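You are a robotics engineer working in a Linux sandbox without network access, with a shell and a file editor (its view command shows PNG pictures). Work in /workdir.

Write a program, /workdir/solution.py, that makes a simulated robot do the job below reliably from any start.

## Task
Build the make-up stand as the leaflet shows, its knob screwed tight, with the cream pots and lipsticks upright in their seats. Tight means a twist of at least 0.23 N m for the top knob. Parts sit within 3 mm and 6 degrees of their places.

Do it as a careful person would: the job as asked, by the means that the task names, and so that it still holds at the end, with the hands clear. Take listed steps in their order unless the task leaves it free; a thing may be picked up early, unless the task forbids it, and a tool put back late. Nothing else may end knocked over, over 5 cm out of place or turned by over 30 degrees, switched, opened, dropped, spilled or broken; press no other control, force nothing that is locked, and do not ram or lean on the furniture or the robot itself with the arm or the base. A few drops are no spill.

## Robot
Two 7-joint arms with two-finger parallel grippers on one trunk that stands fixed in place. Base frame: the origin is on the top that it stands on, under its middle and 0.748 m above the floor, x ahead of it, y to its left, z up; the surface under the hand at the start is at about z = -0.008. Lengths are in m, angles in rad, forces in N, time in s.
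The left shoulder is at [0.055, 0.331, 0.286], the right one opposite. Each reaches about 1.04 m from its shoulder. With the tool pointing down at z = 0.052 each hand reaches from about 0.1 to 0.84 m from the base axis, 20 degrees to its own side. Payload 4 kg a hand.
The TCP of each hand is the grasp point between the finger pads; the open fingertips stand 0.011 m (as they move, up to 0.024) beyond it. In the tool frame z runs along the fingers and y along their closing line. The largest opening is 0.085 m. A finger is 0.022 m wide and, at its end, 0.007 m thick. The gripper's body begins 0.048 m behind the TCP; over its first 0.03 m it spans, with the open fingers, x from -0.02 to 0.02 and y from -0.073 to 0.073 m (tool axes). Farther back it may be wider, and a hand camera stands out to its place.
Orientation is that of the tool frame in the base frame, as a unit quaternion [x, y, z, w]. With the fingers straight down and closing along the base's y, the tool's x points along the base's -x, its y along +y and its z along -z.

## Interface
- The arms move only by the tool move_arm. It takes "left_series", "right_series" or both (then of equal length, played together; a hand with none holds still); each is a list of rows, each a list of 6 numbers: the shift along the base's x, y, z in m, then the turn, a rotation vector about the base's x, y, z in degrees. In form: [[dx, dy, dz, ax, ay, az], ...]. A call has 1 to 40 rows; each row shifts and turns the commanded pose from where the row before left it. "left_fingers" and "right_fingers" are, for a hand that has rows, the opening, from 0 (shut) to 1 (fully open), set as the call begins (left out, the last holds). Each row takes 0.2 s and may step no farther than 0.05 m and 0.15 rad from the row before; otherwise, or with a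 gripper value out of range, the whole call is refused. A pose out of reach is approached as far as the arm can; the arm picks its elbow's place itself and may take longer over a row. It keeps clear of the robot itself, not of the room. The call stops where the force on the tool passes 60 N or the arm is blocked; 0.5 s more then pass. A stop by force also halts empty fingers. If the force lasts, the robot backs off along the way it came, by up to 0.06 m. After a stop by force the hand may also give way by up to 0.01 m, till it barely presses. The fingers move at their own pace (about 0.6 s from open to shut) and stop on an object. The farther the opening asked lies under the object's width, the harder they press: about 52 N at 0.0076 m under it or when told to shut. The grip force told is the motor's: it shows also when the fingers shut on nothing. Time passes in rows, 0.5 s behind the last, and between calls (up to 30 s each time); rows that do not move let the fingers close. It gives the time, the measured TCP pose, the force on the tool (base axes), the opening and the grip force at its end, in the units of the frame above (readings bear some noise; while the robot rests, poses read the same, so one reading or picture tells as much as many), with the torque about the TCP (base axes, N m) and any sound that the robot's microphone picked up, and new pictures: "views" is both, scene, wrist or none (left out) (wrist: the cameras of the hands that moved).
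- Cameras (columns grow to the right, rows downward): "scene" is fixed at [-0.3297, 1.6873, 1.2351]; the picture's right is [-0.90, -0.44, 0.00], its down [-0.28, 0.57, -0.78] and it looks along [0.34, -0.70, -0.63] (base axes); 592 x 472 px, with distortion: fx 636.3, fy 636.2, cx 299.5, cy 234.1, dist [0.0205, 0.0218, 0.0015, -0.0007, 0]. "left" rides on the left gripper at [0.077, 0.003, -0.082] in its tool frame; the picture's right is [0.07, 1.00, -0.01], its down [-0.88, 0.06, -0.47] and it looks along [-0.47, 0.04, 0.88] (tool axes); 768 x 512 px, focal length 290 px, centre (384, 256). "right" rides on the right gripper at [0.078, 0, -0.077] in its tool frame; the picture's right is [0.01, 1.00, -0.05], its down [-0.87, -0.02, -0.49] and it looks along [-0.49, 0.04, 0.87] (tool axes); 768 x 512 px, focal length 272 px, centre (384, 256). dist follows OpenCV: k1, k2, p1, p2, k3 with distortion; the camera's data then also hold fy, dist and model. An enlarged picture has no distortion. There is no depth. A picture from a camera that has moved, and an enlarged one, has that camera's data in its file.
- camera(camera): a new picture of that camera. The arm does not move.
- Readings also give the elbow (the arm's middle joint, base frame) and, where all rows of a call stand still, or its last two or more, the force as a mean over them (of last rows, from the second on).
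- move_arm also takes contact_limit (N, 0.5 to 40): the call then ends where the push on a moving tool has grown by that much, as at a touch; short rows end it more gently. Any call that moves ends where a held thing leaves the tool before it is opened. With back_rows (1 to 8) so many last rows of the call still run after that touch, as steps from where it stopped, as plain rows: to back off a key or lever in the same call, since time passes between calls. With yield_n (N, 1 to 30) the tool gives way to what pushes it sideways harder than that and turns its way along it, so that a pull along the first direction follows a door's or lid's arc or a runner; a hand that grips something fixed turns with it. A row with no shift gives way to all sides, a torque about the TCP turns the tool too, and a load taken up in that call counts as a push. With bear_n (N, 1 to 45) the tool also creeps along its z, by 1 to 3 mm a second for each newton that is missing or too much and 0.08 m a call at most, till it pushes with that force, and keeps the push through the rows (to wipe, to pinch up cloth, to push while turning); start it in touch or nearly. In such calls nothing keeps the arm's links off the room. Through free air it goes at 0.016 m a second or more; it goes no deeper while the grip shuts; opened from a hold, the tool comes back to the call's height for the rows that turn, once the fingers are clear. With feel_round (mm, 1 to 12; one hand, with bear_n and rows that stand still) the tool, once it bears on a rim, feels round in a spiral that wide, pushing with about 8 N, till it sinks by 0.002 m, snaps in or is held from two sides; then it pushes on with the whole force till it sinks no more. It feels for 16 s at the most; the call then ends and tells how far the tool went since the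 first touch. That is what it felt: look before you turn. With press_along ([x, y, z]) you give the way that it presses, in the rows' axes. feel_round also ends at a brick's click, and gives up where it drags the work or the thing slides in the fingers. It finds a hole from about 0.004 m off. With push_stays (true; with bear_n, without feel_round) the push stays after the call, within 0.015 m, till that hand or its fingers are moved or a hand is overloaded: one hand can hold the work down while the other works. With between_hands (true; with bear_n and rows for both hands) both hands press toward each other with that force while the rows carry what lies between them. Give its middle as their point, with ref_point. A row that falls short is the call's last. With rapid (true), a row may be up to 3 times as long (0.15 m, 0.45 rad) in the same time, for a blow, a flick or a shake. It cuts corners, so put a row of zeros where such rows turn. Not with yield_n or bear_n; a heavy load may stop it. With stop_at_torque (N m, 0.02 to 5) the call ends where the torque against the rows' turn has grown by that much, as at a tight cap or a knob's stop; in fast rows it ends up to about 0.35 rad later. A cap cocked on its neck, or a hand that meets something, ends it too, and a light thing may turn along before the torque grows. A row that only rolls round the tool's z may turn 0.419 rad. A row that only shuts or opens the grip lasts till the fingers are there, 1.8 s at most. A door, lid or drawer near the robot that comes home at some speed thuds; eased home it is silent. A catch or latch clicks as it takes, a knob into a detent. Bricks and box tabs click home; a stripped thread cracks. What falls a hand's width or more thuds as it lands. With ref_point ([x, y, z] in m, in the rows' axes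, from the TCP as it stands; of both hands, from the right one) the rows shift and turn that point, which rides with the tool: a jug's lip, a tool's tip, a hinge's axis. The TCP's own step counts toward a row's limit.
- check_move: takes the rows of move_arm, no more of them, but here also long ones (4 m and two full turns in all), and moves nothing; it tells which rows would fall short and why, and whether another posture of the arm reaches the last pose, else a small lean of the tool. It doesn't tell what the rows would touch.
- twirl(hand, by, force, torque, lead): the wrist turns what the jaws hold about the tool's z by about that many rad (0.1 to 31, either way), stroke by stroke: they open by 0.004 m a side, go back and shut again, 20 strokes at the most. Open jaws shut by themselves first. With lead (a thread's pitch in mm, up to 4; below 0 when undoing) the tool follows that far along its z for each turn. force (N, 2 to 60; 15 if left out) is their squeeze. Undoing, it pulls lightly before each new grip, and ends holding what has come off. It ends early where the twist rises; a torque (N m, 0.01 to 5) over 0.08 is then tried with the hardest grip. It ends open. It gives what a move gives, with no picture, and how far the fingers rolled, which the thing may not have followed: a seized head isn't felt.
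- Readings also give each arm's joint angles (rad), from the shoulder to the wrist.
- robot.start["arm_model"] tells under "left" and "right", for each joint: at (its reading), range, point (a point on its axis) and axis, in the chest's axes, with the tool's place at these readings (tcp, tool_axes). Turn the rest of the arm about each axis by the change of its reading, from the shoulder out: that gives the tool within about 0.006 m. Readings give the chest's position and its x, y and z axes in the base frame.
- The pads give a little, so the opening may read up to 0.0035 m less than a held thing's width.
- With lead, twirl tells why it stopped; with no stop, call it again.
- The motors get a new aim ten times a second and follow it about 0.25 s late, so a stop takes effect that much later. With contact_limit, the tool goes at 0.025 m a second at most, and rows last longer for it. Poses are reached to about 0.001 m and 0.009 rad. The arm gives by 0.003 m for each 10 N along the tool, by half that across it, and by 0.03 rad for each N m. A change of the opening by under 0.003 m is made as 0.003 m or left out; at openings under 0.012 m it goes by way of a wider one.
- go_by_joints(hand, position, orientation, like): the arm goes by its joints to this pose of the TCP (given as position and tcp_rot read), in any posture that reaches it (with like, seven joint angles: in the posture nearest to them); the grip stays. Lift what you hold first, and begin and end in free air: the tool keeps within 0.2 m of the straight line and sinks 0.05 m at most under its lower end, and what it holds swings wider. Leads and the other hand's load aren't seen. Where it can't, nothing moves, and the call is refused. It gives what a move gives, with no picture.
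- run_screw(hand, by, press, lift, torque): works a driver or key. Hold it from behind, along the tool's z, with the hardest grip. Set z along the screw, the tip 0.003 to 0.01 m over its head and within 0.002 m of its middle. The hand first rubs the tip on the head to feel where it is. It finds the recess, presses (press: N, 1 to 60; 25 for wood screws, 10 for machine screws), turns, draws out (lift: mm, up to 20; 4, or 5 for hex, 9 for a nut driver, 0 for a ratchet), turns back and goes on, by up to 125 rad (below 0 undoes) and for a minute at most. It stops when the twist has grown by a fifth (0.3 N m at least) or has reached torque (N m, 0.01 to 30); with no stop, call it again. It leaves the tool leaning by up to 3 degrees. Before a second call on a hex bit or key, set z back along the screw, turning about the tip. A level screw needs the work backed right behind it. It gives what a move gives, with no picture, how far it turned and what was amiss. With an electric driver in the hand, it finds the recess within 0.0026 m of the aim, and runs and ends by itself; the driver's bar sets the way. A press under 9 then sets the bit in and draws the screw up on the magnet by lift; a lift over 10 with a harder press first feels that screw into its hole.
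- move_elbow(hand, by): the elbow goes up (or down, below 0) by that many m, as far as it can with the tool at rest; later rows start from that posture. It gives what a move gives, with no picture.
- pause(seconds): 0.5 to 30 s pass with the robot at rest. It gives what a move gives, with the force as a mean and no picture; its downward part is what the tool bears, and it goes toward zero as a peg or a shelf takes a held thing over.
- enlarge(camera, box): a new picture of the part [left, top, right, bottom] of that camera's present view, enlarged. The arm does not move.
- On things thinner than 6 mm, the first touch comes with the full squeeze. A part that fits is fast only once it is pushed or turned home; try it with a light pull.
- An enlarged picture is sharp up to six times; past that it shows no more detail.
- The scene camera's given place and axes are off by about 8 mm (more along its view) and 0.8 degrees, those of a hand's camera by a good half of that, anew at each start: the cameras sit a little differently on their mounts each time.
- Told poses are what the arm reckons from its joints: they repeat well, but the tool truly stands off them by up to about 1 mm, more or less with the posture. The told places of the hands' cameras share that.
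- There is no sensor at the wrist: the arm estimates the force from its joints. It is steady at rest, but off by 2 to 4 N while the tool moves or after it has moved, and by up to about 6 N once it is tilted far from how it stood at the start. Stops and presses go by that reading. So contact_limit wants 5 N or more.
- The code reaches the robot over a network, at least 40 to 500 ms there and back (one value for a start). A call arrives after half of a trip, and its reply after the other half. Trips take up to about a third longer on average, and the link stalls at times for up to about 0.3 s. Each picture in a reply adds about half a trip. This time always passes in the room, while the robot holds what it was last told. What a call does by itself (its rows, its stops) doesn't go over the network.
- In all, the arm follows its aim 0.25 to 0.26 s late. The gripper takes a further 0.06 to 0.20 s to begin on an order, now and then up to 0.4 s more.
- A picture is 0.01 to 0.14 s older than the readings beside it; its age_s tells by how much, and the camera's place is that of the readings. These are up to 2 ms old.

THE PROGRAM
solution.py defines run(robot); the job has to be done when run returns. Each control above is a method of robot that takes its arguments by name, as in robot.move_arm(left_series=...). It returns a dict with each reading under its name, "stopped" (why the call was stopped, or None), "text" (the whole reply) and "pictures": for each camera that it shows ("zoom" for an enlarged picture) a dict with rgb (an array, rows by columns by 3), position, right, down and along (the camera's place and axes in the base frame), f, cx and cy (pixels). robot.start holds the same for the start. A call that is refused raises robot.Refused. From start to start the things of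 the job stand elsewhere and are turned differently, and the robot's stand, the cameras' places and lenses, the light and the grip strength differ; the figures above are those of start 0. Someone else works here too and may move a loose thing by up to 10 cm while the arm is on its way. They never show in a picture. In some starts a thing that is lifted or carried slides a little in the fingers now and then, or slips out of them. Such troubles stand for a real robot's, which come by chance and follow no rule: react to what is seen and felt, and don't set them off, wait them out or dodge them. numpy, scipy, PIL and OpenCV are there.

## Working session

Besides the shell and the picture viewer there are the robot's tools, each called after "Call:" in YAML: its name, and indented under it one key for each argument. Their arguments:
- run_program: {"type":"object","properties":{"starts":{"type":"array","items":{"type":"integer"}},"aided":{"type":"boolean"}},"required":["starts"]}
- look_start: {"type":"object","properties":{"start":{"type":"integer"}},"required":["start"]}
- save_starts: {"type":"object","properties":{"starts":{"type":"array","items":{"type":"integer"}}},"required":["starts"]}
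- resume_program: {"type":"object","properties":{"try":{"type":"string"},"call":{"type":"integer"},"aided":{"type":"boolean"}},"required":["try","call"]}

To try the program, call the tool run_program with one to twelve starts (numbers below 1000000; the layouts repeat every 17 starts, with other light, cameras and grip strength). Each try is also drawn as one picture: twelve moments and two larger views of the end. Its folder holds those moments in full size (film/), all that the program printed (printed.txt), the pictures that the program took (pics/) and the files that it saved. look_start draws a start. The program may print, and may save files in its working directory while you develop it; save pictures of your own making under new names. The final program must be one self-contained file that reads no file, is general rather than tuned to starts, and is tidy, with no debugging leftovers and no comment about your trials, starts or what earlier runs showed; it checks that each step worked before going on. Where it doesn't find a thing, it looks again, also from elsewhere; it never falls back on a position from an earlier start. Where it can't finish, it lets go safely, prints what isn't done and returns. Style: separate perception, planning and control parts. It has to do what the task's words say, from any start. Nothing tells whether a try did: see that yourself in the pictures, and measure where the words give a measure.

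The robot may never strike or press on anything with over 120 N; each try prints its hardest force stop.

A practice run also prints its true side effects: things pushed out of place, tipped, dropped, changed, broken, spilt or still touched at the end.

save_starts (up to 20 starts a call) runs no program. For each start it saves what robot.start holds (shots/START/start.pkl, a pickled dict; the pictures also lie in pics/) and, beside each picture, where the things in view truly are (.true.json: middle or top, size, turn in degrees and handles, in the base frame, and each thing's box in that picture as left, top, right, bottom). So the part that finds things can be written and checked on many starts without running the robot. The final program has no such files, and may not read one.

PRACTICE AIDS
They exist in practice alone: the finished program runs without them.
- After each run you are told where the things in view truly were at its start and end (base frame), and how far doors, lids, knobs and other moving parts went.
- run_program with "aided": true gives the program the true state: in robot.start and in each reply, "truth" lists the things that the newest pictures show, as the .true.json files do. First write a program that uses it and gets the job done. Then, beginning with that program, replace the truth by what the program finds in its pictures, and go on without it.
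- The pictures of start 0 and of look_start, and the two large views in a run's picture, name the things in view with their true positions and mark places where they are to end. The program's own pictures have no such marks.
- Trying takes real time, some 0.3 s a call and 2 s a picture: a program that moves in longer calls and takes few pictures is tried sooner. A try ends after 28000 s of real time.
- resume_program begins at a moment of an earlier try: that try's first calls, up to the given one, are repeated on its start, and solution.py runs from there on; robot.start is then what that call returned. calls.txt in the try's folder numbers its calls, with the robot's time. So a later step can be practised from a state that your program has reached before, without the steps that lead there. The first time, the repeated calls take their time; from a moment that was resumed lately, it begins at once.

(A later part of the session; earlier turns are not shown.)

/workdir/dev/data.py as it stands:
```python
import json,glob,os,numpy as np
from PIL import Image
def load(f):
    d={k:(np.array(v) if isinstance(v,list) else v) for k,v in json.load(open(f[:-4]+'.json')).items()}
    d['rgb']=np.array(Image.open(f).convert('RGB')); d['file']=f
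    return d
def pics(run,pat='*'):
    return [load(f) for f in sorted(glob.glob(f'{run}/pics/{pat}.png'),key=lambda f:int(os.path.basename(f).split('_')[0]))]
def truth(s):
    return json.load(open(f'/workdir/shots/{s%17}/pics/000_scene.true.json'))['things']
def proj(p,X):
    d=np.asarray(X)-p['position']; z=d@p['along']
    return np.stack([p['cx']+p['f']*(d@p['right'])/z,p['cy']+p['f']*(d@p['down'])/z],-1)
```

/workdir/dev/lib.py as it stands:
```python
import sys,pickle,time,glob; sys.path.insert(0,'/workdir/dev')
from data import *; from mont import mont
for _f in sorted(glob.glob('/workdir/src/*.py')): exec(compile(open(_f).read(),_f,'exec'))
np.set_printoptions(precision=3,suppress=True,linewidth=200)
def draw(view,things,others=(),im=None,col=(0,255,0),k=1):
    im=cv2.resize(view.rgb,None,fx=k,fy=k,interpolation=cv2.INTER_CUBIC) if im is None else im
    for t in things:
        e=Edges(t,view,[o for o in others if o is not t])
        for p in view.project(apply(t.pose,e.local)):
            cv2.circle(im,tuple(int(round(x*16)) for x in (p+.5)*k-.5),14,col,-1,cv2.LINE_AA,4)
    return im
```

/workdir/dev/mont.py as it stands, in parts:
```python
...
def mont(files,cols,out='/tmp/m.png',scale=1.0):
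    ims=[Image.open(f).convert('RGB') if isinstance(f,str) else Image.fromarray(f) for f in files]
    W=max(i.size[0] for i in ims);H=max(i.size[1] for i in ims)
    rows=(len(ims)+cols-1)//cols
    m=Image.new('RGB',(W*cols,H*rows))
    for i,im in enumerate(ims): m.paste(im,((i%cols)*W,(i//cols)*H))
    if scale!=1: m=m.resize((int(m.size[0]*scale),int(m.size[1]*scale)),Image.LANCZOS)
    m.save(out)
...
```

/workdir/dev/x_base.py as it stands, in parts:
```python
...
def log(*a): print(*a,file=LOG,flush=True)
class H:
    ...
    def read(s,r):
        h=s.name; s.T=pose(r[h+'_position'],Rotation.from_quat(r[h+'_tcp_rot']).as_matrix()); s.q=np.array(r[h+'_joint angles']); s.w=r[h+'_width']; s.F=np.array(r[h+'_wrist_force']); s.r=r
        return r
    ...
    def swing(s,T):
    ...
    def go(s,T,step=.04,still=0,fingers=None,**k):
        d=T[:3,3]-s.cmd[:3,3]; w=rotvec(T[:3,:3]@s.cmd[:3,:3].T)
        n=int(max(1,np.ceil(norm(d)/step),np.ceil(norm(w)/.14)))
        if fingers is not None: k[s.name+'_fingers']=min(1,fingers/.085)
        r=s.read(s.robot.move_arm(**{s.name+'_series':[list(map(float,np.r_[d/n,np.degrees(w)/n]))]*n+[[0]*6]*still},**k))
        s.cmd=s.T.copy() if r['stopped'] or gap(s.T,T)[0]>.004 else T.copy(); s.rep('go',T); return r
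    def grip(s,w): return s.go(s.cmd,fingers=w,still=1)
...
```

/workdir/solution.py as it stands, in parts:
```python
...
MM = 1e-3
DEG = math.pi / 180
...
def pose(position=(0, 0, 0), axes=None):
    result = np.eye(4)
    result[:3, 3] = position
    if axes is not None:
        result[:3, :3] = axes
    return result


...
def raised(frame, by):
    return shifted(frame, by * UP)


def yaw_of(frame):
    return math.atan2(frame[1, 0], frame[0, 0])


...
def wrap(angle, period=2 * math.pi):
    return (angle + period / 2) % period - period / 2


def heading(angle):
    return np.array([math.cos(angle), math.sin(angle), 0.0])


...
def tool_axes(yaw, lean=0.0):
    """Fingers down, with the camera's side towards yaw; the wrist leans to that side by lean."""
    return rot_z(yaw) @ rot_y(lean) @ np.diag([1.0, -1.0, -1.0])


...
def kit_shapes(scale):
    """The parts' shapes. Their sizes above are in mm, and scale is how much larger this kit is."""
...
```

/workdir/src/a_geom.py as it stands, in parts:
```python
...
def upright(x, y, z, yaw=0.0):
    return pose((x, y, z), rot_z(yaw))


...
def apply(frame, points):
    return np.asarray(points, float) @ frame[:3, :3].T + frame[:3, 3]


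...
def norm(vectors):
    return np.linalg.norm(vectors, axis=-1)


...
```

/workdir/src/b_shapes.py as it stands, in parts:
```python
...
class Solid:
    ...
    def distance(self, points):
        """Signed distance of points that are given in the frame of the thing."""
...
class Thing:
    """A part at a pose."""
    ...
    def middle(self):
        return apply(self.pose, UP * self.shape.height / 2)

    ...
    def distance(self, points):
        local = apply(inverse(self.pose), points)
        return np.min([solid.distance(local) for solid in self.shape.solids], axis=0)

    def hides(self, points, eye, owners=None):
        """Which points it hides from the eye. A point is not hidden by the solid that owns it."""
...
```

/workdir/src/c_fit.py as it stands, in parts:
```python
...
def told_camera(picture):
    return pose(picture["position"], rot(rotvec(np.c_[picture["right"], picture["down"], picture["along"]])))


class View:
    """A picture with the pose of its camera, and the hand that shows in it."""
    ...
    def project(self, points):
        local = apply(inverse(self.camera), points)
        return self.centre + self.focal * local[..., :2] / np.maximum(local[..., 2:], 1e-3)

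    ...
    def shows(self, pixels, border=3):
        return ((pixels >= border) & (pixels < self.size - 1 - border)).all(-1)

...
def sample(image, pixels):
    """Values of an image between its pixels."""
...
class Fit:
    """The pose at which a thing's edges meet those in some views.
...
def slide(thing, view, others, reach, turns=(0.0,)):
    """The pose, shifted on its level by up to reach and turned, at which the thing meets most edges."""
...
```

```bash
cd /workdir && grep -a ^roll runs/013_start12/log.txt | sed 's/  */ /g' | cut -c1-260
```

```text
roll -5.29 325.2 did 0.991 j7 1.46 [239.8 -8.9 206.1] F [-1.4 -0.2 0.4] M [0.04, -0.15, 0.04] 0.0453 0.1 [([0.241, -0.009], -81.0)]
roll 5.00 333.7 did -1.284 j7 -2.69 [240. -8.9 205. ] F [-0.5 0.4 1.7] M [0.24, -0.09, 0.02] 0.0329 40.0 [([0.241, -0.009], -81.0)]
roll -5.19 340.8 did 1.092 j7 1.57 [240. -9.1 206.6] F [-0.8 0.9 1.8] M [-0.06, -0.08, -0.06] 0.045 0.1 [([0.241, -0.009], -81.0)]
roll 5.00 349.4 did -1.275 j7 -2.55 [240.1 -9. 205.8] F [-0.4 2.7 0.1] M [-0.11, 0.01, 0.02] 0.0329 32.0 [([0.241, -0.009], -81.0)]
roll -5.05 356.3 did 1.224 j7 1.59 [240.2 -8.6 206.8] F [-2.2 0.3 0.1] M [0.0, -0.23, -0.12] 0.045 0.0 [([0.241, -0.009], -81.0)]
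roll 5.00 359.6 did 0.480 j7 1.17 [240.1 -9.6 206.6] F [ 1. -1.1 0.4] M [0.26, 0.1, -0.06] 0.0325 31.1 stopped in row 4 (right hand): the torque grew by the amount asked; the commanded pose is [([0.241, -0.009], -79.0)]
roll -1.00 362.4 did -1.002 j7 2.03 [240.2 -9. 206.3] F [-0.5 0.8 0.7] M [0.05, -0.06, -0.04] 0.0456 0.0 [([0.241, -0.009], -79.0)]
roll 0.04 365.2 did 0.043 j7 2.02 [240.5 -8.9 206.8] F [ 0.2 -0.5 2.9] M [0.44, 0.21, 0.24] 0.0325 81.5 [([0.241, -0.009], -81.0)]
roll 0.04 366.6 did 0.039 j7 1.99 [240.5 -8.9 206.9] F [ 1.2 -0.3 1.6] M [0.45, 0.52, -0.21] 0.0325 81.5 [([0.241, -0.009], -83.0)]
roll 0.04 368.0 did 0.038 j7 1.96 [240.5 -8.9 207. ] F [-1.3 3. 2. ] M [-0.39, -0.61, 0.31] 0.0325 82.2 [([0.241, -0.009], -85.0)]
roll 0.04 369.4 did 0.038 j7 1.93 [240.5 -8.7 207.2] F [-0.5 0.5 3.4] M [0.06, 0.04, -0.22] 0.0325 81.5 [([0.241, -0.009], -87.0)]
roll 0.04 370.9 did 0.043 j7 1.89 [240.1 -9.1 207.5] F [1.4 0. 5.7] M [0.31, 0.64, 0.09] 0.0325 81.9 [([0.24, -0.009], -89.0)]
roll 0.04 372.3 did 0.040 j7 1.85 [240.1 -9.2 207.6] F [ 1.3 -0.5 4.5] M [0.09, 0.41, -0.24] 0.0325 82.4 [([0.24, -0.01], -92.0)]
roll 0.04 373.8 did 0.038 j7 1.82 [239.8 -9.2 207.8] F [-0.3 2.2 4.7] M [-0.55, -0.38, 0.22] 0.0319 81.1 [([0.24, -0.01], -93.0)]
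roll 0.04 375.2 did 0.044 j7 1.78 [239.6 -9.3 208. ] F [-1. 2.8 4.3] M [-0.59, -0.37, 0.18] 0.0319 81.3 [([0.24, -0.01], -96.0)]
roll 0.04 376.6 did 0.042 j7 1.75 [239.9 -9.3 208.1] F [-1.8 1.4 4.8] M [-0.59, -0.48, -0.06] 0.0319 81.7 [([0.24, -0.01], -98.0)]
roll 0.04 378.0 did 0.039 j7 1.72 [240.1 -9.4 208.2] F [-0.8 -0.4 5.7] M [-0.34, -0.29, -0.23] 0.0319 82.0 [([0.24, -0.01], -100.0)]
roll 0.04 379.5 did 0.042 j7 1.68 [240.1 -9.4 208.3] F [-0.9 0.6 4.7] M [-0.45, -0.45, 0.06] 0.0319 81.5 [([0.24, -0.01], -102.0)]
roll 0.04 380.9 did 0.039 j7 1.64 [240.1 -9.1 208.5] F [-0.1 -2.8 7.1] M [0.7, 0.32, -0.08] 0.0319 82.3 [([0.24, -0.009], -105.0)]
roll 0.04 382.4 did 0.038 j7 1.61 [240.1 -9.1 208.8] F [ 0.2 -1.5 7.1] M [0.63, 0.27, 0.08] 0.0319 81.6 [([0.24, -0.009], -107.0)]
roll 0.04 383.8 did 0.042 j7 1.58 [240.1 -9.2 208.9] F [ 0.1 -1.3 7.8] M [0.73, 0.21, 0.28] 0.0319 82.0 [([0.24, -0.009], -109.0)]
roll 0.04 385.2 did 0.034 j7 1.55 [239.7 -9.2 209.1] F [-0.6 1.3 8.2] M [-0.65, -0.34, -0.04] 0.0319 81.6 [([0.24, -0.009], -111.0)]
roll 0.04 386.6 did 0.042 j7 1.51 [239.9 -8.7 209.2] F [-1.7 2.5 6. ] M [0.1, -0.29, 0.16] 0.0319 81.4 [([0.24, -0.009], -113.0)]
roll -1.00 389.8 did -0.997 j7 2.36 [240. -9.2 207. ] F [-0.6 1. 0.8] M [-0.11, 0.01, -0.02] 0.0456 0.1 [([0.24, -0.009], -113.0)]
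roll 0.10 393.2 did 0.089 j7 2.29 [239.9 -7.9 207.2] F [-1.9 -1.8 35.3] M [-0.42, -0.29, 0.56] 0.0319 81.8 [([0.24, -0.007], -115.0)]
roll 0.10 395.2 did 0.100 j7 2.20 [240.2 -6.7 207.1] F [ 0.2 -1.9 32.2] M [0.45, 0.21, -0.07] 0.0325 81.5 [([0.241, -0.006], -118.0)]
roll 0.10 397.2 did 0.103 j7 2.11 [240.4 -6.7 207. ] F [-0.3 -1.3 32.6] M [0.4, 0.43, -0.1] 0.0325 81.8 [([0.241, -0.006], -123.0)]
roll 0.10 399.2 did 0.095 j7 2.02 [239.9 -6.4 207. ] F [-0.8 1. 34.6] M [0.21, 0.09, 0.55] 0.0325 81.8 [([0.241, -0.006], -128.0)]
roll 0.10 401.3 did 0.102 j7 1.93 [240. -6.8 206.8] F [-1.1 -1.4 32.4] M [0.34, -0.04, -0.31] 0.0325 81.8 [([0.241, -0.006], -133.0)]
roll 0.10 403.3 did 0.107 j7 1.84 [240.3 -6.6 206.6] F [-2.1 1.9 33.2] M [-0.61, -0.76, 0.05] 0.0325 82.0 [([0.241, -0.006], -138.0)]
```

```bash
cd /workdir
tail -1 runs/013_start12/calls.txt; cat > dev/x_manip4.py <<'E'
def run(robot):
    L,R=H(robot,'left'),H(robot,'right'); s=1.048; K=kit_shapes(s); u=s*MM
    def roll(a,step,sink=0,still=0,**k):
        n=int(math.ceil(abs(a)/step)); y0=yaw_of(R.T)
        r=R.read(robot.move_arm(right_series=[[0,0,-sink/n,0,0,-math.degrees(a)/n]]*n+[[0]*6]*still,**k))
        log('roll %.2f'%a,'did %.3f'%wrap(y0-yaw_of(R.T)),'F',R.F,'M',r['right_moment'],'LF',r['left_wrist_force'],R.w,(r['stopped'] or '')[:90],'HEARD' if 'heard' in r['text'] else '',[(t['yaw']) for t in r.get('truth',[]) if t['name'] in ('small tier','large tier')])
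        R.cmd=R.T.copy(); return r
    R.grip(.045); R.go(pose((.2408,-.0062,.2065),tool_axes(yaw_of(R.T)))); roll(2.,.4)
    G=pose(np.array([.241,-.006,.055])+heading(42*DEG)*.085,tool_axes(42*DEG,50*DEG))@pose((0,0,-.017))
    L.grip(.016); L.swing(raised(G@pose((0,0,-.1)),.05)); L.go(G@pose((0,0,-.04))); L.go(G,contact_limit=8); L.grip(.008)
    R.grip(0)
    r=roll(-.02,.02,still=4); log(r['text'],list(r))
    for i in range(14): roll(-.06,.02,still=3,views='wrist')
    log('roll back')
    for i in range(44):
        r=roll(.06,.02,still=3,views='wrist')
        if 'heard' in r['text']: log('roll',r['text']); break
    robot.camera(camera='scene')
E
cat src/*.py dev/x_base.py dev/x_manip4.py > solution.py
```

```text
207 403.3 s move_arm
```

Call:
resume_program:
  try: "013_start12"
  call: 207
  aided: true

```text
start 12: the program ran to its end; ended at 529 s after 69 calls; force stops 0; side effects: mu jar0 broken; mu long1 is still touched; picture: runs/014_start12/film.png
truly, at the start (base frame, m): stand foot middle [0.24, -0.009, 0.087], turned 99.0 degrees; large tier middle [0.525, 0.292, 0.016], turned -88.0 degrees; small tier middle [0.454, -0.286, 0.016], turned -120.0 degrees; square sleeve middle [0.371, -0.075, 0.039], turned 123.0 degrees; long divider middle [0.282, 0.324, 0.027], turned 18.0 degrees; long divider middle [0.294, 0.288, 0.027], turned 18.0 degrees; long divider middle [0.306, 0.252, 0.027], turned 18.0 degrees; long divider middle [0.325, 0.22, 0.027], turned 19.0 degrees; short divider middle [0.264, -0.199, 0.023], turned 26.0 degrees; short divider middle [0.28, -0.233, 0.023], turned 26.0 degrees; short divider middle [0.297, -0.267, 0.023], turned 26.0 degrees; short divider middle [0.323, -0.295, 0.023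], turned 25.0 degrees; cream pot middle [0.497, 0.021, 0.02], turned 124.0 degrees; lipstick middle [0.129, -0.185, 0.038], turned 34.0 degrees; cream pot middle [0.214, 0.417, 0.02], turned -114.0 degrees; lipstick middle [0.169, -0.302, 0.038], turned -135.0 degrees
truly, at the end (base frame, m): large tier middle [0.266, 0.007, 0.034], turned -132.0 degrees; small tier middle [0.266, 0.007, 0.144], turned -133.0 degrees; square sleeve middle [0.266, 0.007, 0.089], turned 48.0 degrees; long divider middle [0.281, 0.324, 0.027], turned 19.0 degrees; long divider middle [0.304, 0.049, 0.045], turned 47.0 degrees; long divider middle [0.305, 0.253, 0.027], turned 19.0 degrees; long divider middle [0.325, 0.22, 0.027], turned 19.0 degrees; short divider middle [0.264, -0.199, 0.023], turned 26.0 degrees; short divider middle [0.299, -0.023, 0.151], turned -43.0 degrees; short divider middle [0.297, -0.267, 0.023], turned 26.0 degrees; short divider middle [0.323, -0.295, 0.023], turned 26.0 degrees; cream pot middle [0.327, 0.009, 0.043], turned 66.0 degrees; lipstick middle [0.129, -0.185, 0.038], turned 34.0 degrees; cream pot middle [0.214, 0.417, 0.02], turned -114.0 degrees; lipstick middle [0.169, -0.302, 0.038], turned -135.0 degrees; cream pot middle [0.478, -0.123, 0.02], turned 115.0 degrees
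```

```bash
cd /workdir && cat runs/014_start12/log.txt | sed 's/  */ /g' | grep -av "^chest\|^left\|elbow:\|joint" | cut -c1-160
```

```text
go right 405.4 err [ 0.6 -0.2 0.2] [ 1. -2. -0.] F [-1.4 1.8 0.9] [-0.12, -0.12, 0.01] w 0.045 0.0 None []
go right 406.2 err [ -0.5 -3.2 -15.2] [-9. 5. -1.] F [-0.4 0.4 1.7] [-0.03, 0.19, -0.09] w 0.045 0.1 None []
roll 2.00 did 2.007 F [-1. 1.4 0.8] M [-0.15, -0.08, -0.09] LF [0.1, -2.1, -0.5] 0.045 [-138.0, -139.0]
go left 409.9 err [ 0. 0. -0.2] [0. 0. 0.] F [ 0. -2.2 -0.5] [0.34, 0.0, 0.07] w 0.0155 0.0 None []
swing left 412.4 err [-0.473 -0.848 0.094] [-0. 1. 2.] F [ 1.1 -3.1 -1. ] [0.23, 0.48, -0.31] w 0.0155 0.0 None []
go left 413.7 err [-0.716 -0.193 0.061] [ 1. 1. -0.] F [ 0.7 -1. -0.3] [0.09, 0.36, 0.18] w 0.0155 0.1 None []
go left 416.0 err [-0.045 0.11 -0.027] [ 1. 1. -0.] F [ 1.6 -1.1 -2. ] [-0.19, 0.45, -0.2] w 0.0155 0.1 None []
go left 417.2 err [-0.045 0.11 -0.127] [ 1. 1. -0.] F [ 1.6 -1.1 -2. ] [-0.2, 0.45, -0.18] w 0.0071 0.0 None []
go right 418.6 err [ 1.3 0.5 -0.3] [ 6. -6. -0.] F [2.9 1.5 1.6] [-0.08, 0.03, 0.04] w 0.0332 81.8 None []
roll -0.02 did -0.023 F [-0.1 2.5 1.9] M [-0.22, 0.04, -0.19] LF [1.6, -1.1, -2.1] 0.0332 [-137.0, -137.0]
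time_s: 420.2
right_position: [0.2405, -0.009, 0.1916]
right_tcp_rot: [0.51, 0.86, 0.005, -0.006]
right_wrist_force: [-0.1, 2.5, 1.9]
right_mean force: [-0.27, 0.66, 2.91]
right_moment: [-0.22, 0.04, -0.19]
right_width: 0.0332
right_gripper_force: 81.3
roll -0.06 did -0.049 F [ 0. -3.3 6.4] M [-0.31, 0.47, -0.01] LF [-1.0, 1.0, -1.0] 0.0332 [-135.0, -135.0]
roll -0.06 did -0.058 F [ 2.1 -0.9 3.5] M [-0.69, 0.57, -0.28] LF [-1.4, 1.2, -1.5] 0.0332 [-135.0, -135.0]
roll -0.06 did -0.063 F [ 1. -1.5 6.5] M [-0.58, 0.45, -0.02] LF [-0.9, 1.2, -0.8] 0.0332 [-135.0, -135.0]
roll -0.06 did -0.060 F [ 2.5 -0.1 1. ] M [0.3, -0.43, -0.35] LF [-1.3, 0.2, -2.3] 0.0332 [-135.0, -135.0]
roll -0.06 did -0.064 F [ 3.4 -1.3 4.7] M [-0.68, 0.6, -0.15] LF [-0.8, 0.3, -1.5] 0.0332 [-135.0, -135.0]
roll -0.06 did -0.064 F [-0.7 -3.8 3.2] M [-0.02, -0.16, -0.1] LF [0.4, 0.0, -1.0] 0.0332 [-136.0, -136.0]
roll -0.06 did -0.061 F [-1.7 -3.6 4.4] M [0.06, 0.02, -0.06] LF [0.9, -1.3, -1.7] 0.0332 [-137.0, -137.0]
roll -0.06 did -0.061 F [ 0.6 3.5 -3.6] M [-0.14, -0.12, 0.0] LF [1.1, -1.3, -2.0] 0.0332 [-136.0, -136.0]
roll -0.06 did -0.058 F [-2.6 -0.9 1.6] M [-0.05, -0.13, 0.0] LF [1.0, -1.4, -1.8] 0.0332 [-136.0, -136.0]
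roll -0.06 did -0.060 F [-0.3 2.6 0.8] M [-0.61, -0.13, -0.04] LF [1.0, -1.2, -1.8] 0.0332 [-136.0, -136.0]
roll -0.06 did -0.066 F [-0.8 2. 0.6] M [-0.08, -0.13, -0.07] LF [1.0, -1.3, -1.9] 0.0332 [-136.0, -136.0]
roll -0.06 did -0.057 F [ 0.2 2. -2.3] M [0.06, 0.01, -0.09] LF [1.1, -1.4, -1.9] 0.0332 [-136.0, -136.0]
roll -0.06 did -0.059 F [-0.1 1.8 -2.7] M [-0.1, -0.04, -0.11] LF [1.1, -1.4, -1.9] 0.0332 [-136.0, -136.0]
roll -0.06 did -0.063 F [ 1. 2.4 -3. ] M [-0.16, 0.1, -0.07] LF [1.1, -1.4, -1.9] 0.0332 [-136.0, -136.0]
roll back
roll 0.06 did 0.054 F [ 0.3 2. -2.9] M [-0.28, 0.05, -0.03] LF [1.1, -1.3, -1.9] 0.0332 [-136.0, -136.0]
roll 0.06 did 0.069 F [-0.7 1.5 -2.8] M [-0.02, -0.02, -0.03] LF [1.1, -1.4, -1.9] 0.0332 [-136.0, -136.0]
roll 0.06 did 0.051 F [-0.4 1.3 -2.3] M [-0.04, -0.01, 0.01] LF [1.1, -1.4, -1.9] 0.0332 [-136.0, -136.0]
roll 0.06 did 0.064 F [-0.5 1.3 -2.8] M [-0.03, -0.14, 0.02] LF [1.1, -1.4, -1.9] 0.0332 [-136.0, -136.0]
roll 0.06 did 0.060 F [-0.1 -2. -2.4] M [0.14, -0.08, 0.04] LF [1.1, -1.4, -1.8] 0.0332 [-136.0, -136.0]
roll 0.06 did 0.058 F [-1.2 0.1 -6.5] M [0.85, -0.55, 0.01] LF [1.1, -1.2, -1.7] 0.0332 [-137.0, -137.0]
roll 0.06 did 0.061 F [-1.7 -2.1 1.1] M [0.12, -0.03, -0.07] LF [1.1, -1.5, -1.8] 0.0332 [-137.0, -137.0]
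roll 0.06 did 0.068 F [-2.6 -2.9 1.3] M [0.75, -0.56, 0.0] LF [1.1, -1.3, -1.7] 0.0332 [-139.0, -139.0]
roll 0.06 did 0.058 F [-3.3 -1. 1.1] M [-0.18, -0.23, 0.1] LF [1.8, -2.0, -1.3] 0.0332 [-139.0, -139.0]
roll 0.06 did 0.052 F [-2.6 1.2 -2.5] M [0.6, -0.66, -0.04] LF [1.7, -2.2, -1.6] 0.0332 [-140.0, -140.0]
roll 0.06 did 0.059 F [-3.1 0.2 -2.2] M [0.6, -0.69, -0.06] LF [2.0, -2.5, -1.4] 0.0332 [-140.0, -140.0]
roll 0.06 did 0.060 F [-1.1 4.2 1.2] M [-0.62, 0.67, 0.02] LF [1.8, -3.7, -2.4] 0.0332 [-140.0, -140.0]
roll 0.06 did 0.057 F [-4. 2.5 1.4] M [-0.4, 0.17, 0.3] LF [2.9, -3.0, -1.7] 0.0332 [-140.0, -140.0]
roll 0.06 did 0.061 F [-4. 3. -1.] M [0.26, -0.44, 0.04] LF [2.7, -3.9, -3.2] 0.0332 [-141.0, -141.0]
roll 0.06 did 0.059 F [-1.2 4.4 1.6] M [-0.4, 0.65, 0.24] LF [3.0, -4.1, -2.4] 0.0332 [-141.0, -141.0]
roll 0.06 did 0.057 F [-0.9 6.1 0.5] M [-0.36, 1.04, 0.27] LF [3.9, -4.9, -1.7] 0.0332 [-141.0, -141.0]
roll 0.06 did 0.056 F [-3.7 5.2 -1.4] M [0.33, -0.88, 0.32] LF [3.9, -6.4, 0.1] 0.0332 [-142.0, -142.0]
roll 0.06 did 0.057 F [-5.2 4. 1.9] M [-0.26, 0.33, 0.49] LF [3.5, -8.3, -1.0] 0.0329 [-142.0, -142.0]
roll 0.06 did 0.060 F [-6.5 5.7 0.8] M [0.17, -1.21, 0.45] LF [2.2, -5.8, 0.7] 0.0329 [-143.0, -143.0]
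roll 0.06 did 0.057 F [-2.8 7.1 0.5] M [-0.15, 0.98, 0.61] LF [2.9, -6.0, 0.4] 0.0329 [-143.0, -143.0]
roll 0.06 did 0.054 F [-8.2 5.9 0.5] M [-0.01, -0.52, 0.81] LF [4.6, -7.0, 0.5] 0.0329 [-144.0, -144.0]
roll 0.06 did 0.057 F [-4.1 7.1 0.8] M [0.16, 1.02, 0.91] LF [5.8, -7.3, -1.2] 0.0329 [-145.0, -145.0]
roll 0.06 did 0.057 F [-5.1 7.4 0.3] M [0.33, -0.29, 0.76] LF [5.8, -7.6, -2.5] 0.0329 [-145.0, -145.0]
roll 0.06 did 0.054 F [-4.9 7.9 1.2] M [0.0, 0.33, 1.09] LF [7.4, -8.6, -1.5] 0.0329 [-146.0, -146.0]
roll 0.06 did 0.065 F [-8.1 9.9 2.2] M [-0.12, 0.32, 1.04] LF [6.9, -8.8, -2.1] 0.0332 [-146.0, -146.0]
roll 0.06 did 0.062 F [-8. 8.8 2.2] M [0.01, 0.27, 0.86] LF [7.2, -8.5, -1.2] 0.0332 [-146.0, -146.0]
roll 0.06 did 0.062 F [-10.1 7.4 1.6] M [-0.13, -0.02, 0.85] LF [7.0, -8.5, -1.2] 0.0332 [-146.0, -146.0]
roll 0.06 did 0.052 F [-9.8 6.8 1.2] M [-0.03, -0.18, 1.15] LF [8.4, -9.0, -1.4] 0.0332 [-147.0, -147.0]
roll 0.06 did 0.060 F [-9.9 7.3 0.8] M [-0.1, -0.22, 1.24] LF [9.6, -9.4, -1.4] 0.0329 [-147.0, -148.0]
roll 0.06 did 0.055 F [-10.3 8.8 1.3] M [-0.23, -0.01, 1.28] LF [9.8, -9.5, -1.3] 0.0329 [-148.0, -148.0]
roll 0.06 did 0.057 F [-10.8 8.6 1. ] M [-0.14, 0.06, 1.33] LF [11.0, -10.5, -1.3] 0.0329 [-148.0, -149.0]
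roll 0.06 did 0.066 F [-12.8 6.4 1.7] M [0.07, 0.16, 1.21] LF [10.9, -10.0, -1.0] 0.0332 [-148.0, -149.0]
roll 0.06 did 0.059 F [-14. 8.2 1.8] M [-0.18, 0.24, 1.2] LF [10.8, -9.5, -0.8] 0.0332 [-148.0, -148.0]
roll 0.06 did 0.079 F [-10.9 3.6 1.3] M [-0.06, 0.28, 0.95] LF [10.6, -5.3, -1.1] 0.0329 [-145.0, -145.0]
roll 0.06 did 0.048 F [-11.8 4.9 1.3] M [-0.06, 0.23, 0.99] LF [11.1, -5.6, -1.4] 0.0329 [-145.0, -145.0]
roll 0.06 did 0.059 F [-12.8 4.6 0.7] M [-0.07, 0.17, 0.98] LF [11.9, -5.9, -1.7] 0.0329 [-145.0, -146.0]
roll 0.06 did 0.077 F [-11.3 2.2 0.5] M [0.11, 0.1, 0.69] LF [7.5, -4.6, -0.8] 0.0319 [-142.0, -142.0]
roll 0.06 did 0.083 F [-4.8 0.8 1.1] M [-0.32, -0.23, 0.15] LF [1.5, -4.5, -0.1] 0.0301 [-137.0, -137.0]
roll 0.06 did 0.054 F [-1.1 0.5 2.2] M [0.03, -0.01, -0.05] LF [1.3, -2.7, -0.7] 0.0 stopped in row 3 (right hand): the held thing left the tool; the commanded 
roll 0.06 did 0.056 F [-1.7 0.9 1.7] M [-0.09, -0.05, 0.02] LF [-0.7, -4.7, -1.0] 0.0 [-132.0, -133.0]
roll 0.06 did 0.060 F [-2.2 1.1 2.1] M [0.01, -0.18, 0.0] LF [-0.7, -4.8, -1.0] 0.0 [-132.0, -133.0]
roll 0.06 did 0.063 F [-1. 1.2 2. ] M [-0.07, -0.11, 0.03] LF [-0.7, -4.6, -1.0] 0.0 [-132.0, -133.0]
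roll 0.06 did 0.057 F [-1.1 0.8 1.3] M [-0.02, -0.09, -0.06] LF [-0.7, -4.5, -1.0] 0.0 [-132.0, -133.0]
roll 0.06 did 0.069 F [-0.8 1.7 1.4] M [-0.16, 0.03, -0.01] LF [-0.6, -4.5, -1.1] 0.0 [-132.0, -133.0]
```

```bash
cd /workdir
ls runs/006_start3/pics | head -30 | tr '\n' ' '; cat dev/x_survey.py | head -30; python - <<'E'
import sys; sys.path.insert(0,'dev')
from lib import *
ims=[]
for r in ['005_start0']+['006_start%d'%i for i in range(1,9)]:
    ps=[p for p in pics('runs/'+r) if 'zoom' not in p['file'] and 'scene' not in p['file']]
    l=[p for p in ps if 'left' in p['file']]; rr=[p for p in ps if 'right' in p['file']]
    ims+=[l[min(2,len(l)-1)]['rgb'],rr[2]['rgb']]
mont(ims,4,scale=.6)
E
```

```text
000_left.json 000_left.png 000_right.json 000_right.png 000_scene.json 000_scene.png 007_left.json 007_left.png 008_zoom.json 008_zoom.png 009_zoom.json 009_zoom.png 012_left.json 012_left.png 013_zoom.json 013_zoom.png 014_zoom.json 014_zoom.png 017_left.json 017_left.png 018_zoom.json 018_zoom.png 019_zoom.json 019_zoom.png 022_left.json 022_left.png 023_zoom.json 023_zoom.png 024_zoom.json 024_zoom.png import time,pickle
def run(robot):
    np.set_printoptions(precision=3,suppress=True,linewidth=200)
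    d=robot.start
    kin={h:Kinematics(d['arm_model'][h],pose(d['chest position'],np.array(d['chest axes']).T)) for h in ('left','right')}
    up={h+'_series':[[0,0,(0.44-d[h+'_position'][2])/5,0,0,0]]*5 for h in kin}
    r=robot.move_arm(**up,left_fingers=.16,right_fingers=.16)
    pics=[]
    def go(h,T):
        q,ok=kin[h].solve(T[None],0); t=time.time()
        try: r=robot.go_by_joints(hand=h,position=list(T[:3,3]),orientation=list(Rotation.from_matrix(T[:3,:3]).as_quat()),like=list(q[0]))
        except robot.Refused as e:
            print('REFUSED',e); return
        M=pose(r[h+'_position'],Rotation.from_quat(r[h+'_tcp_rot']).as_matrix())
        print(h,r['time_s'],'%.2f'%(time.time()-t),(M-T)[:3,3]*1e3,rotvec(M[:3,:3]@T[:3,:3].T)*1e3,q[0],np.array(r[h+'_joint angles'])-q[0],r['stopped'])
    def look(h):
        pics.append((h,robot.camera(camera=h)['pictures'][h]))
        for box in ([0,0,450,300],[318,0,768,300]): pics.append((h,robot.enlarge(camera=h,box=box)['pictures']['zoom']))
    def P(h,x,y,yaw): return pose((x,y*(1 if h=='left' else -1),.46),tool_axes(yaw*DEG,-15*DEG))
    for h in kin: go(h,P(h,.28,.72,180))
    for h in kin:
        for x,y,yaw in [(.38,.55,0),(.40,.2,0),(.33,.08,180),(.28,.72,180)]:
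            go(h,P(h,x,y,yaw)); look(h)
```

View /tmp/m.png

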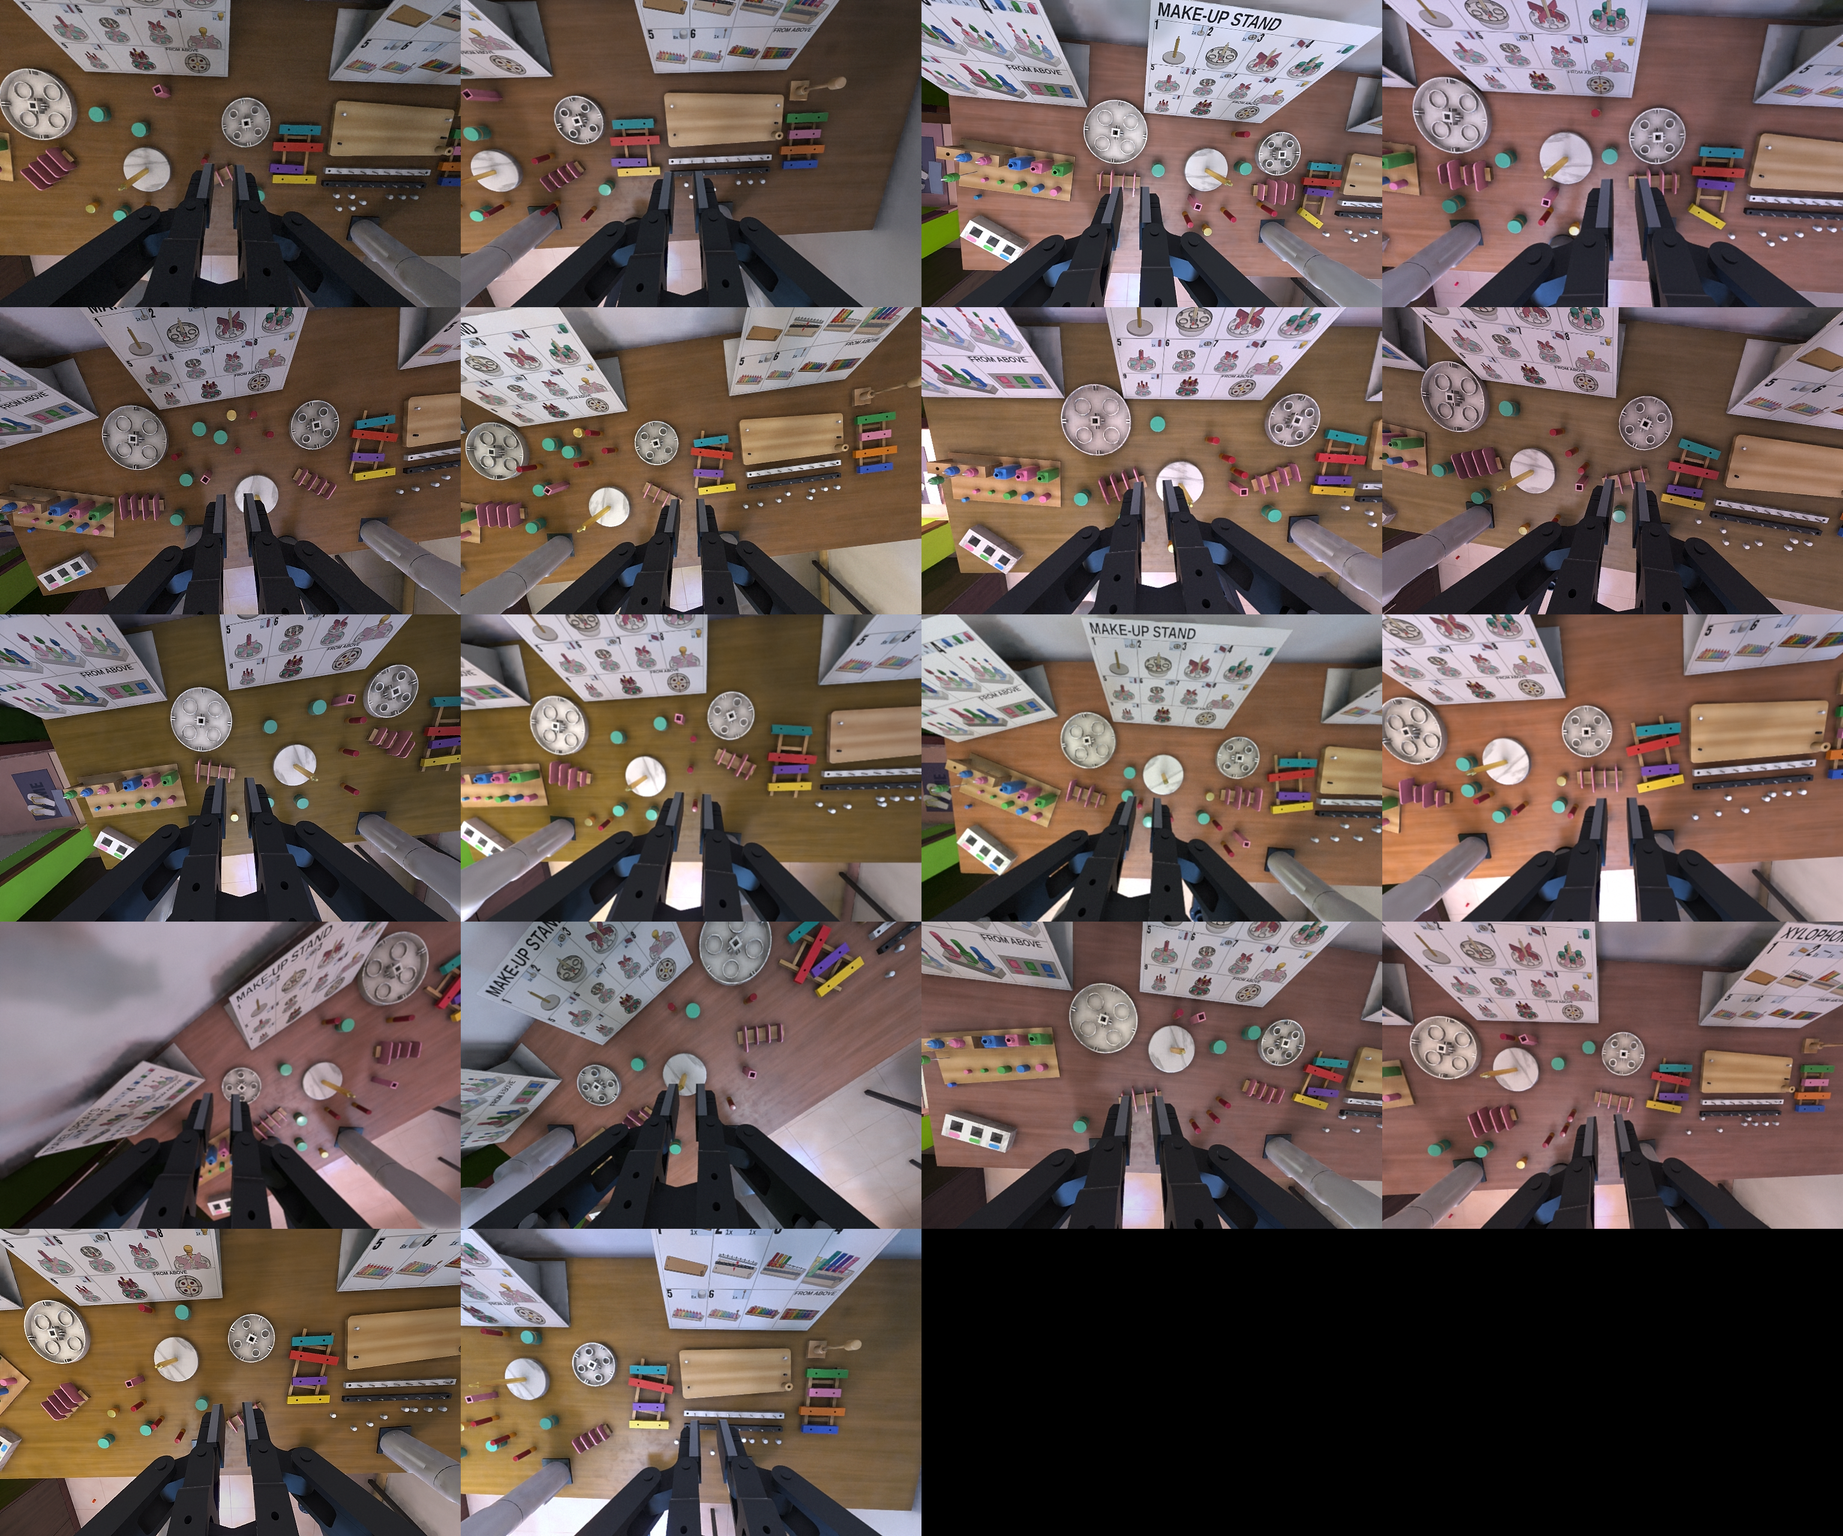

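```bash
cd /workdir && cat >> dev/lib.py <<'E'
SURVEYS={0:'runs/005_start0',**{i:'runs/006_start%d'%i for i in range(1,9)}}
def true_things(s):
    tr=truth(s); sc=np.mean([t['size'][0]/.2 for t in tr if t['name']=='large tier']+[t['size'][2]/.167 for t in tr if t['name']=='stand foot']); K=kit_shapes(sc)
    N={'stand foot':'foot','square sleeve':'sleeve','cream pot':'pot'}
    return sc,tr[0]['foot_top_z'][0],[Thing(N.get(t['name'],t['name']),K[N.get(t['name'],t['name'])],upright(*t['centre'][:2],t['foot_top_z'][0],t['yaw']*DEG)) for t in tr if N.get(t['name'],t['name']) in K]
E
cat > dev/t_col.py <<'E'
from lib import *
ims=[]
for s,r in SURVEYS.items():
    sc,z,T=true_things(s); ps=[p for p in pics(r) if 'scene' not in p['file']]
    D={'left':{},'right':{}}; W={'left':[],'right':[]}
    for p in ps:
        if 'zoom' not in p['file']: h='left' if 'left' in p['file'] else 'right'; continue
        v=View(p,told_camera(p))
        for t in T:
            px=v.project(apply(t.pose,t.shape.corners))
            if not v.shows(px).all(): continue
            f=Fit(t,[v],[.01]*3+[.01]*3,[o for o in T if o is not t and norm(o.middle-t.middle)<.1],start=slide(t,v,(),.012),spacing=.004)
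            if f.quality<.6: continue
            m=np.zeros((512,768),np.uint8); cv2.fillConvexPoly(m,cv2.convexHull(np.int32(v.project(apply(f.pose,t.shape.solids[0].corners)))),1); m=cv2.erode(m,np.ones((3,3)))
            c=v.colours[m>0]
            if len(c)==0: continue
            D[h].setdefault(t.shape.colour,[]).append(c[np.random.randint(len(c),size=150)])
            if t.shape.colour=='white': W[h].append(np.median(np.log(c[:,[0,2]]/c[:,[1]]),0))
        P=np.c_[np.random.uniform(.1,.5,600),T[0].middle[1]+np.random.uniform(-.35,.35,600),np.full(600,z)]; px=v.project(P); ok=v.shows(px)&(px[:,1]<430)
        for t in T: ok&=~t.hides(P,v.eye)&(t.distance(P)>.015)
        D[h].setdefault('table',[]).append(sample(v.colours,px[ok]).reshape(-1,3))
    for h in D:
        if not W[h]: continue
        w=np.median(W[h],0); print(s,h,w,np.std(W[h],0))
        im=np.full((330,380,3),255,np.uint8)
        for g in np.arange(-1.5,2,.5): im[:,int(110+g*120)%380]=220; im[int(110-g*120)%330]=220
        for k,col in dict(table=(150,90,0),red=(255,0,0),pink=(255,0,255),teal=(0,160,160),white=(0,0,0)).items():
            if k in D[h]:
                c=np.vstack(D[h][k])+4; q=np.log(c[:,[0,2]]/c[:,[1]])-w
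                im[np.clip(np.int32(110-q[:,1]*120),0,329),np.clip(np.int32(110+q[:,0]*120),0,379)]=col
        cv2.putText(im,'%d %s'%(s,h),(5,15),0,.5,(0,0,0)); ims.append(im)
mont(ims,5)
E
python dev/t_col.py 2>&1 | grep -v Warn
```

```text
0 left [0.012 0.055] [0.008 0.012]
0 right [0.04  0.038] [0.005 0.004]
1 left [0.053 0.023] [0.008 0.013]
1 right [0.075 0.037] [0.006 0.01 ]
2 left [ 0.007 -0.101] [0.011 0.023]
2 right [ 0.001 -0.097] [0.007 0.014]
3 left [0.092 0.045] [0.02  0.013]
3 right [0.12  0.038] [0.013 0.008]
4 left [ 0.009 -0.004] [0.007 0.013]
4 right [ 0.029 -0.034] [0.005 0.013]
5 left [ 0.03  -0.059] [0.001 0.003]
5 right [ 0.015 -0.015] [0.016 0.013]
6 left [ 0.042 -0.078] [0.007 0.019]
6 right [-0.029 -0.008] [0.005 0.013]
7 left [ 0.047 -0.055] [0.012 0.025]
7 right [ 0.049 -0.045] [0.007 0.016]
8 left [0.085 0.035] [0.007 0.017]
8 right [0.057 0.057] [0. 0.]
```

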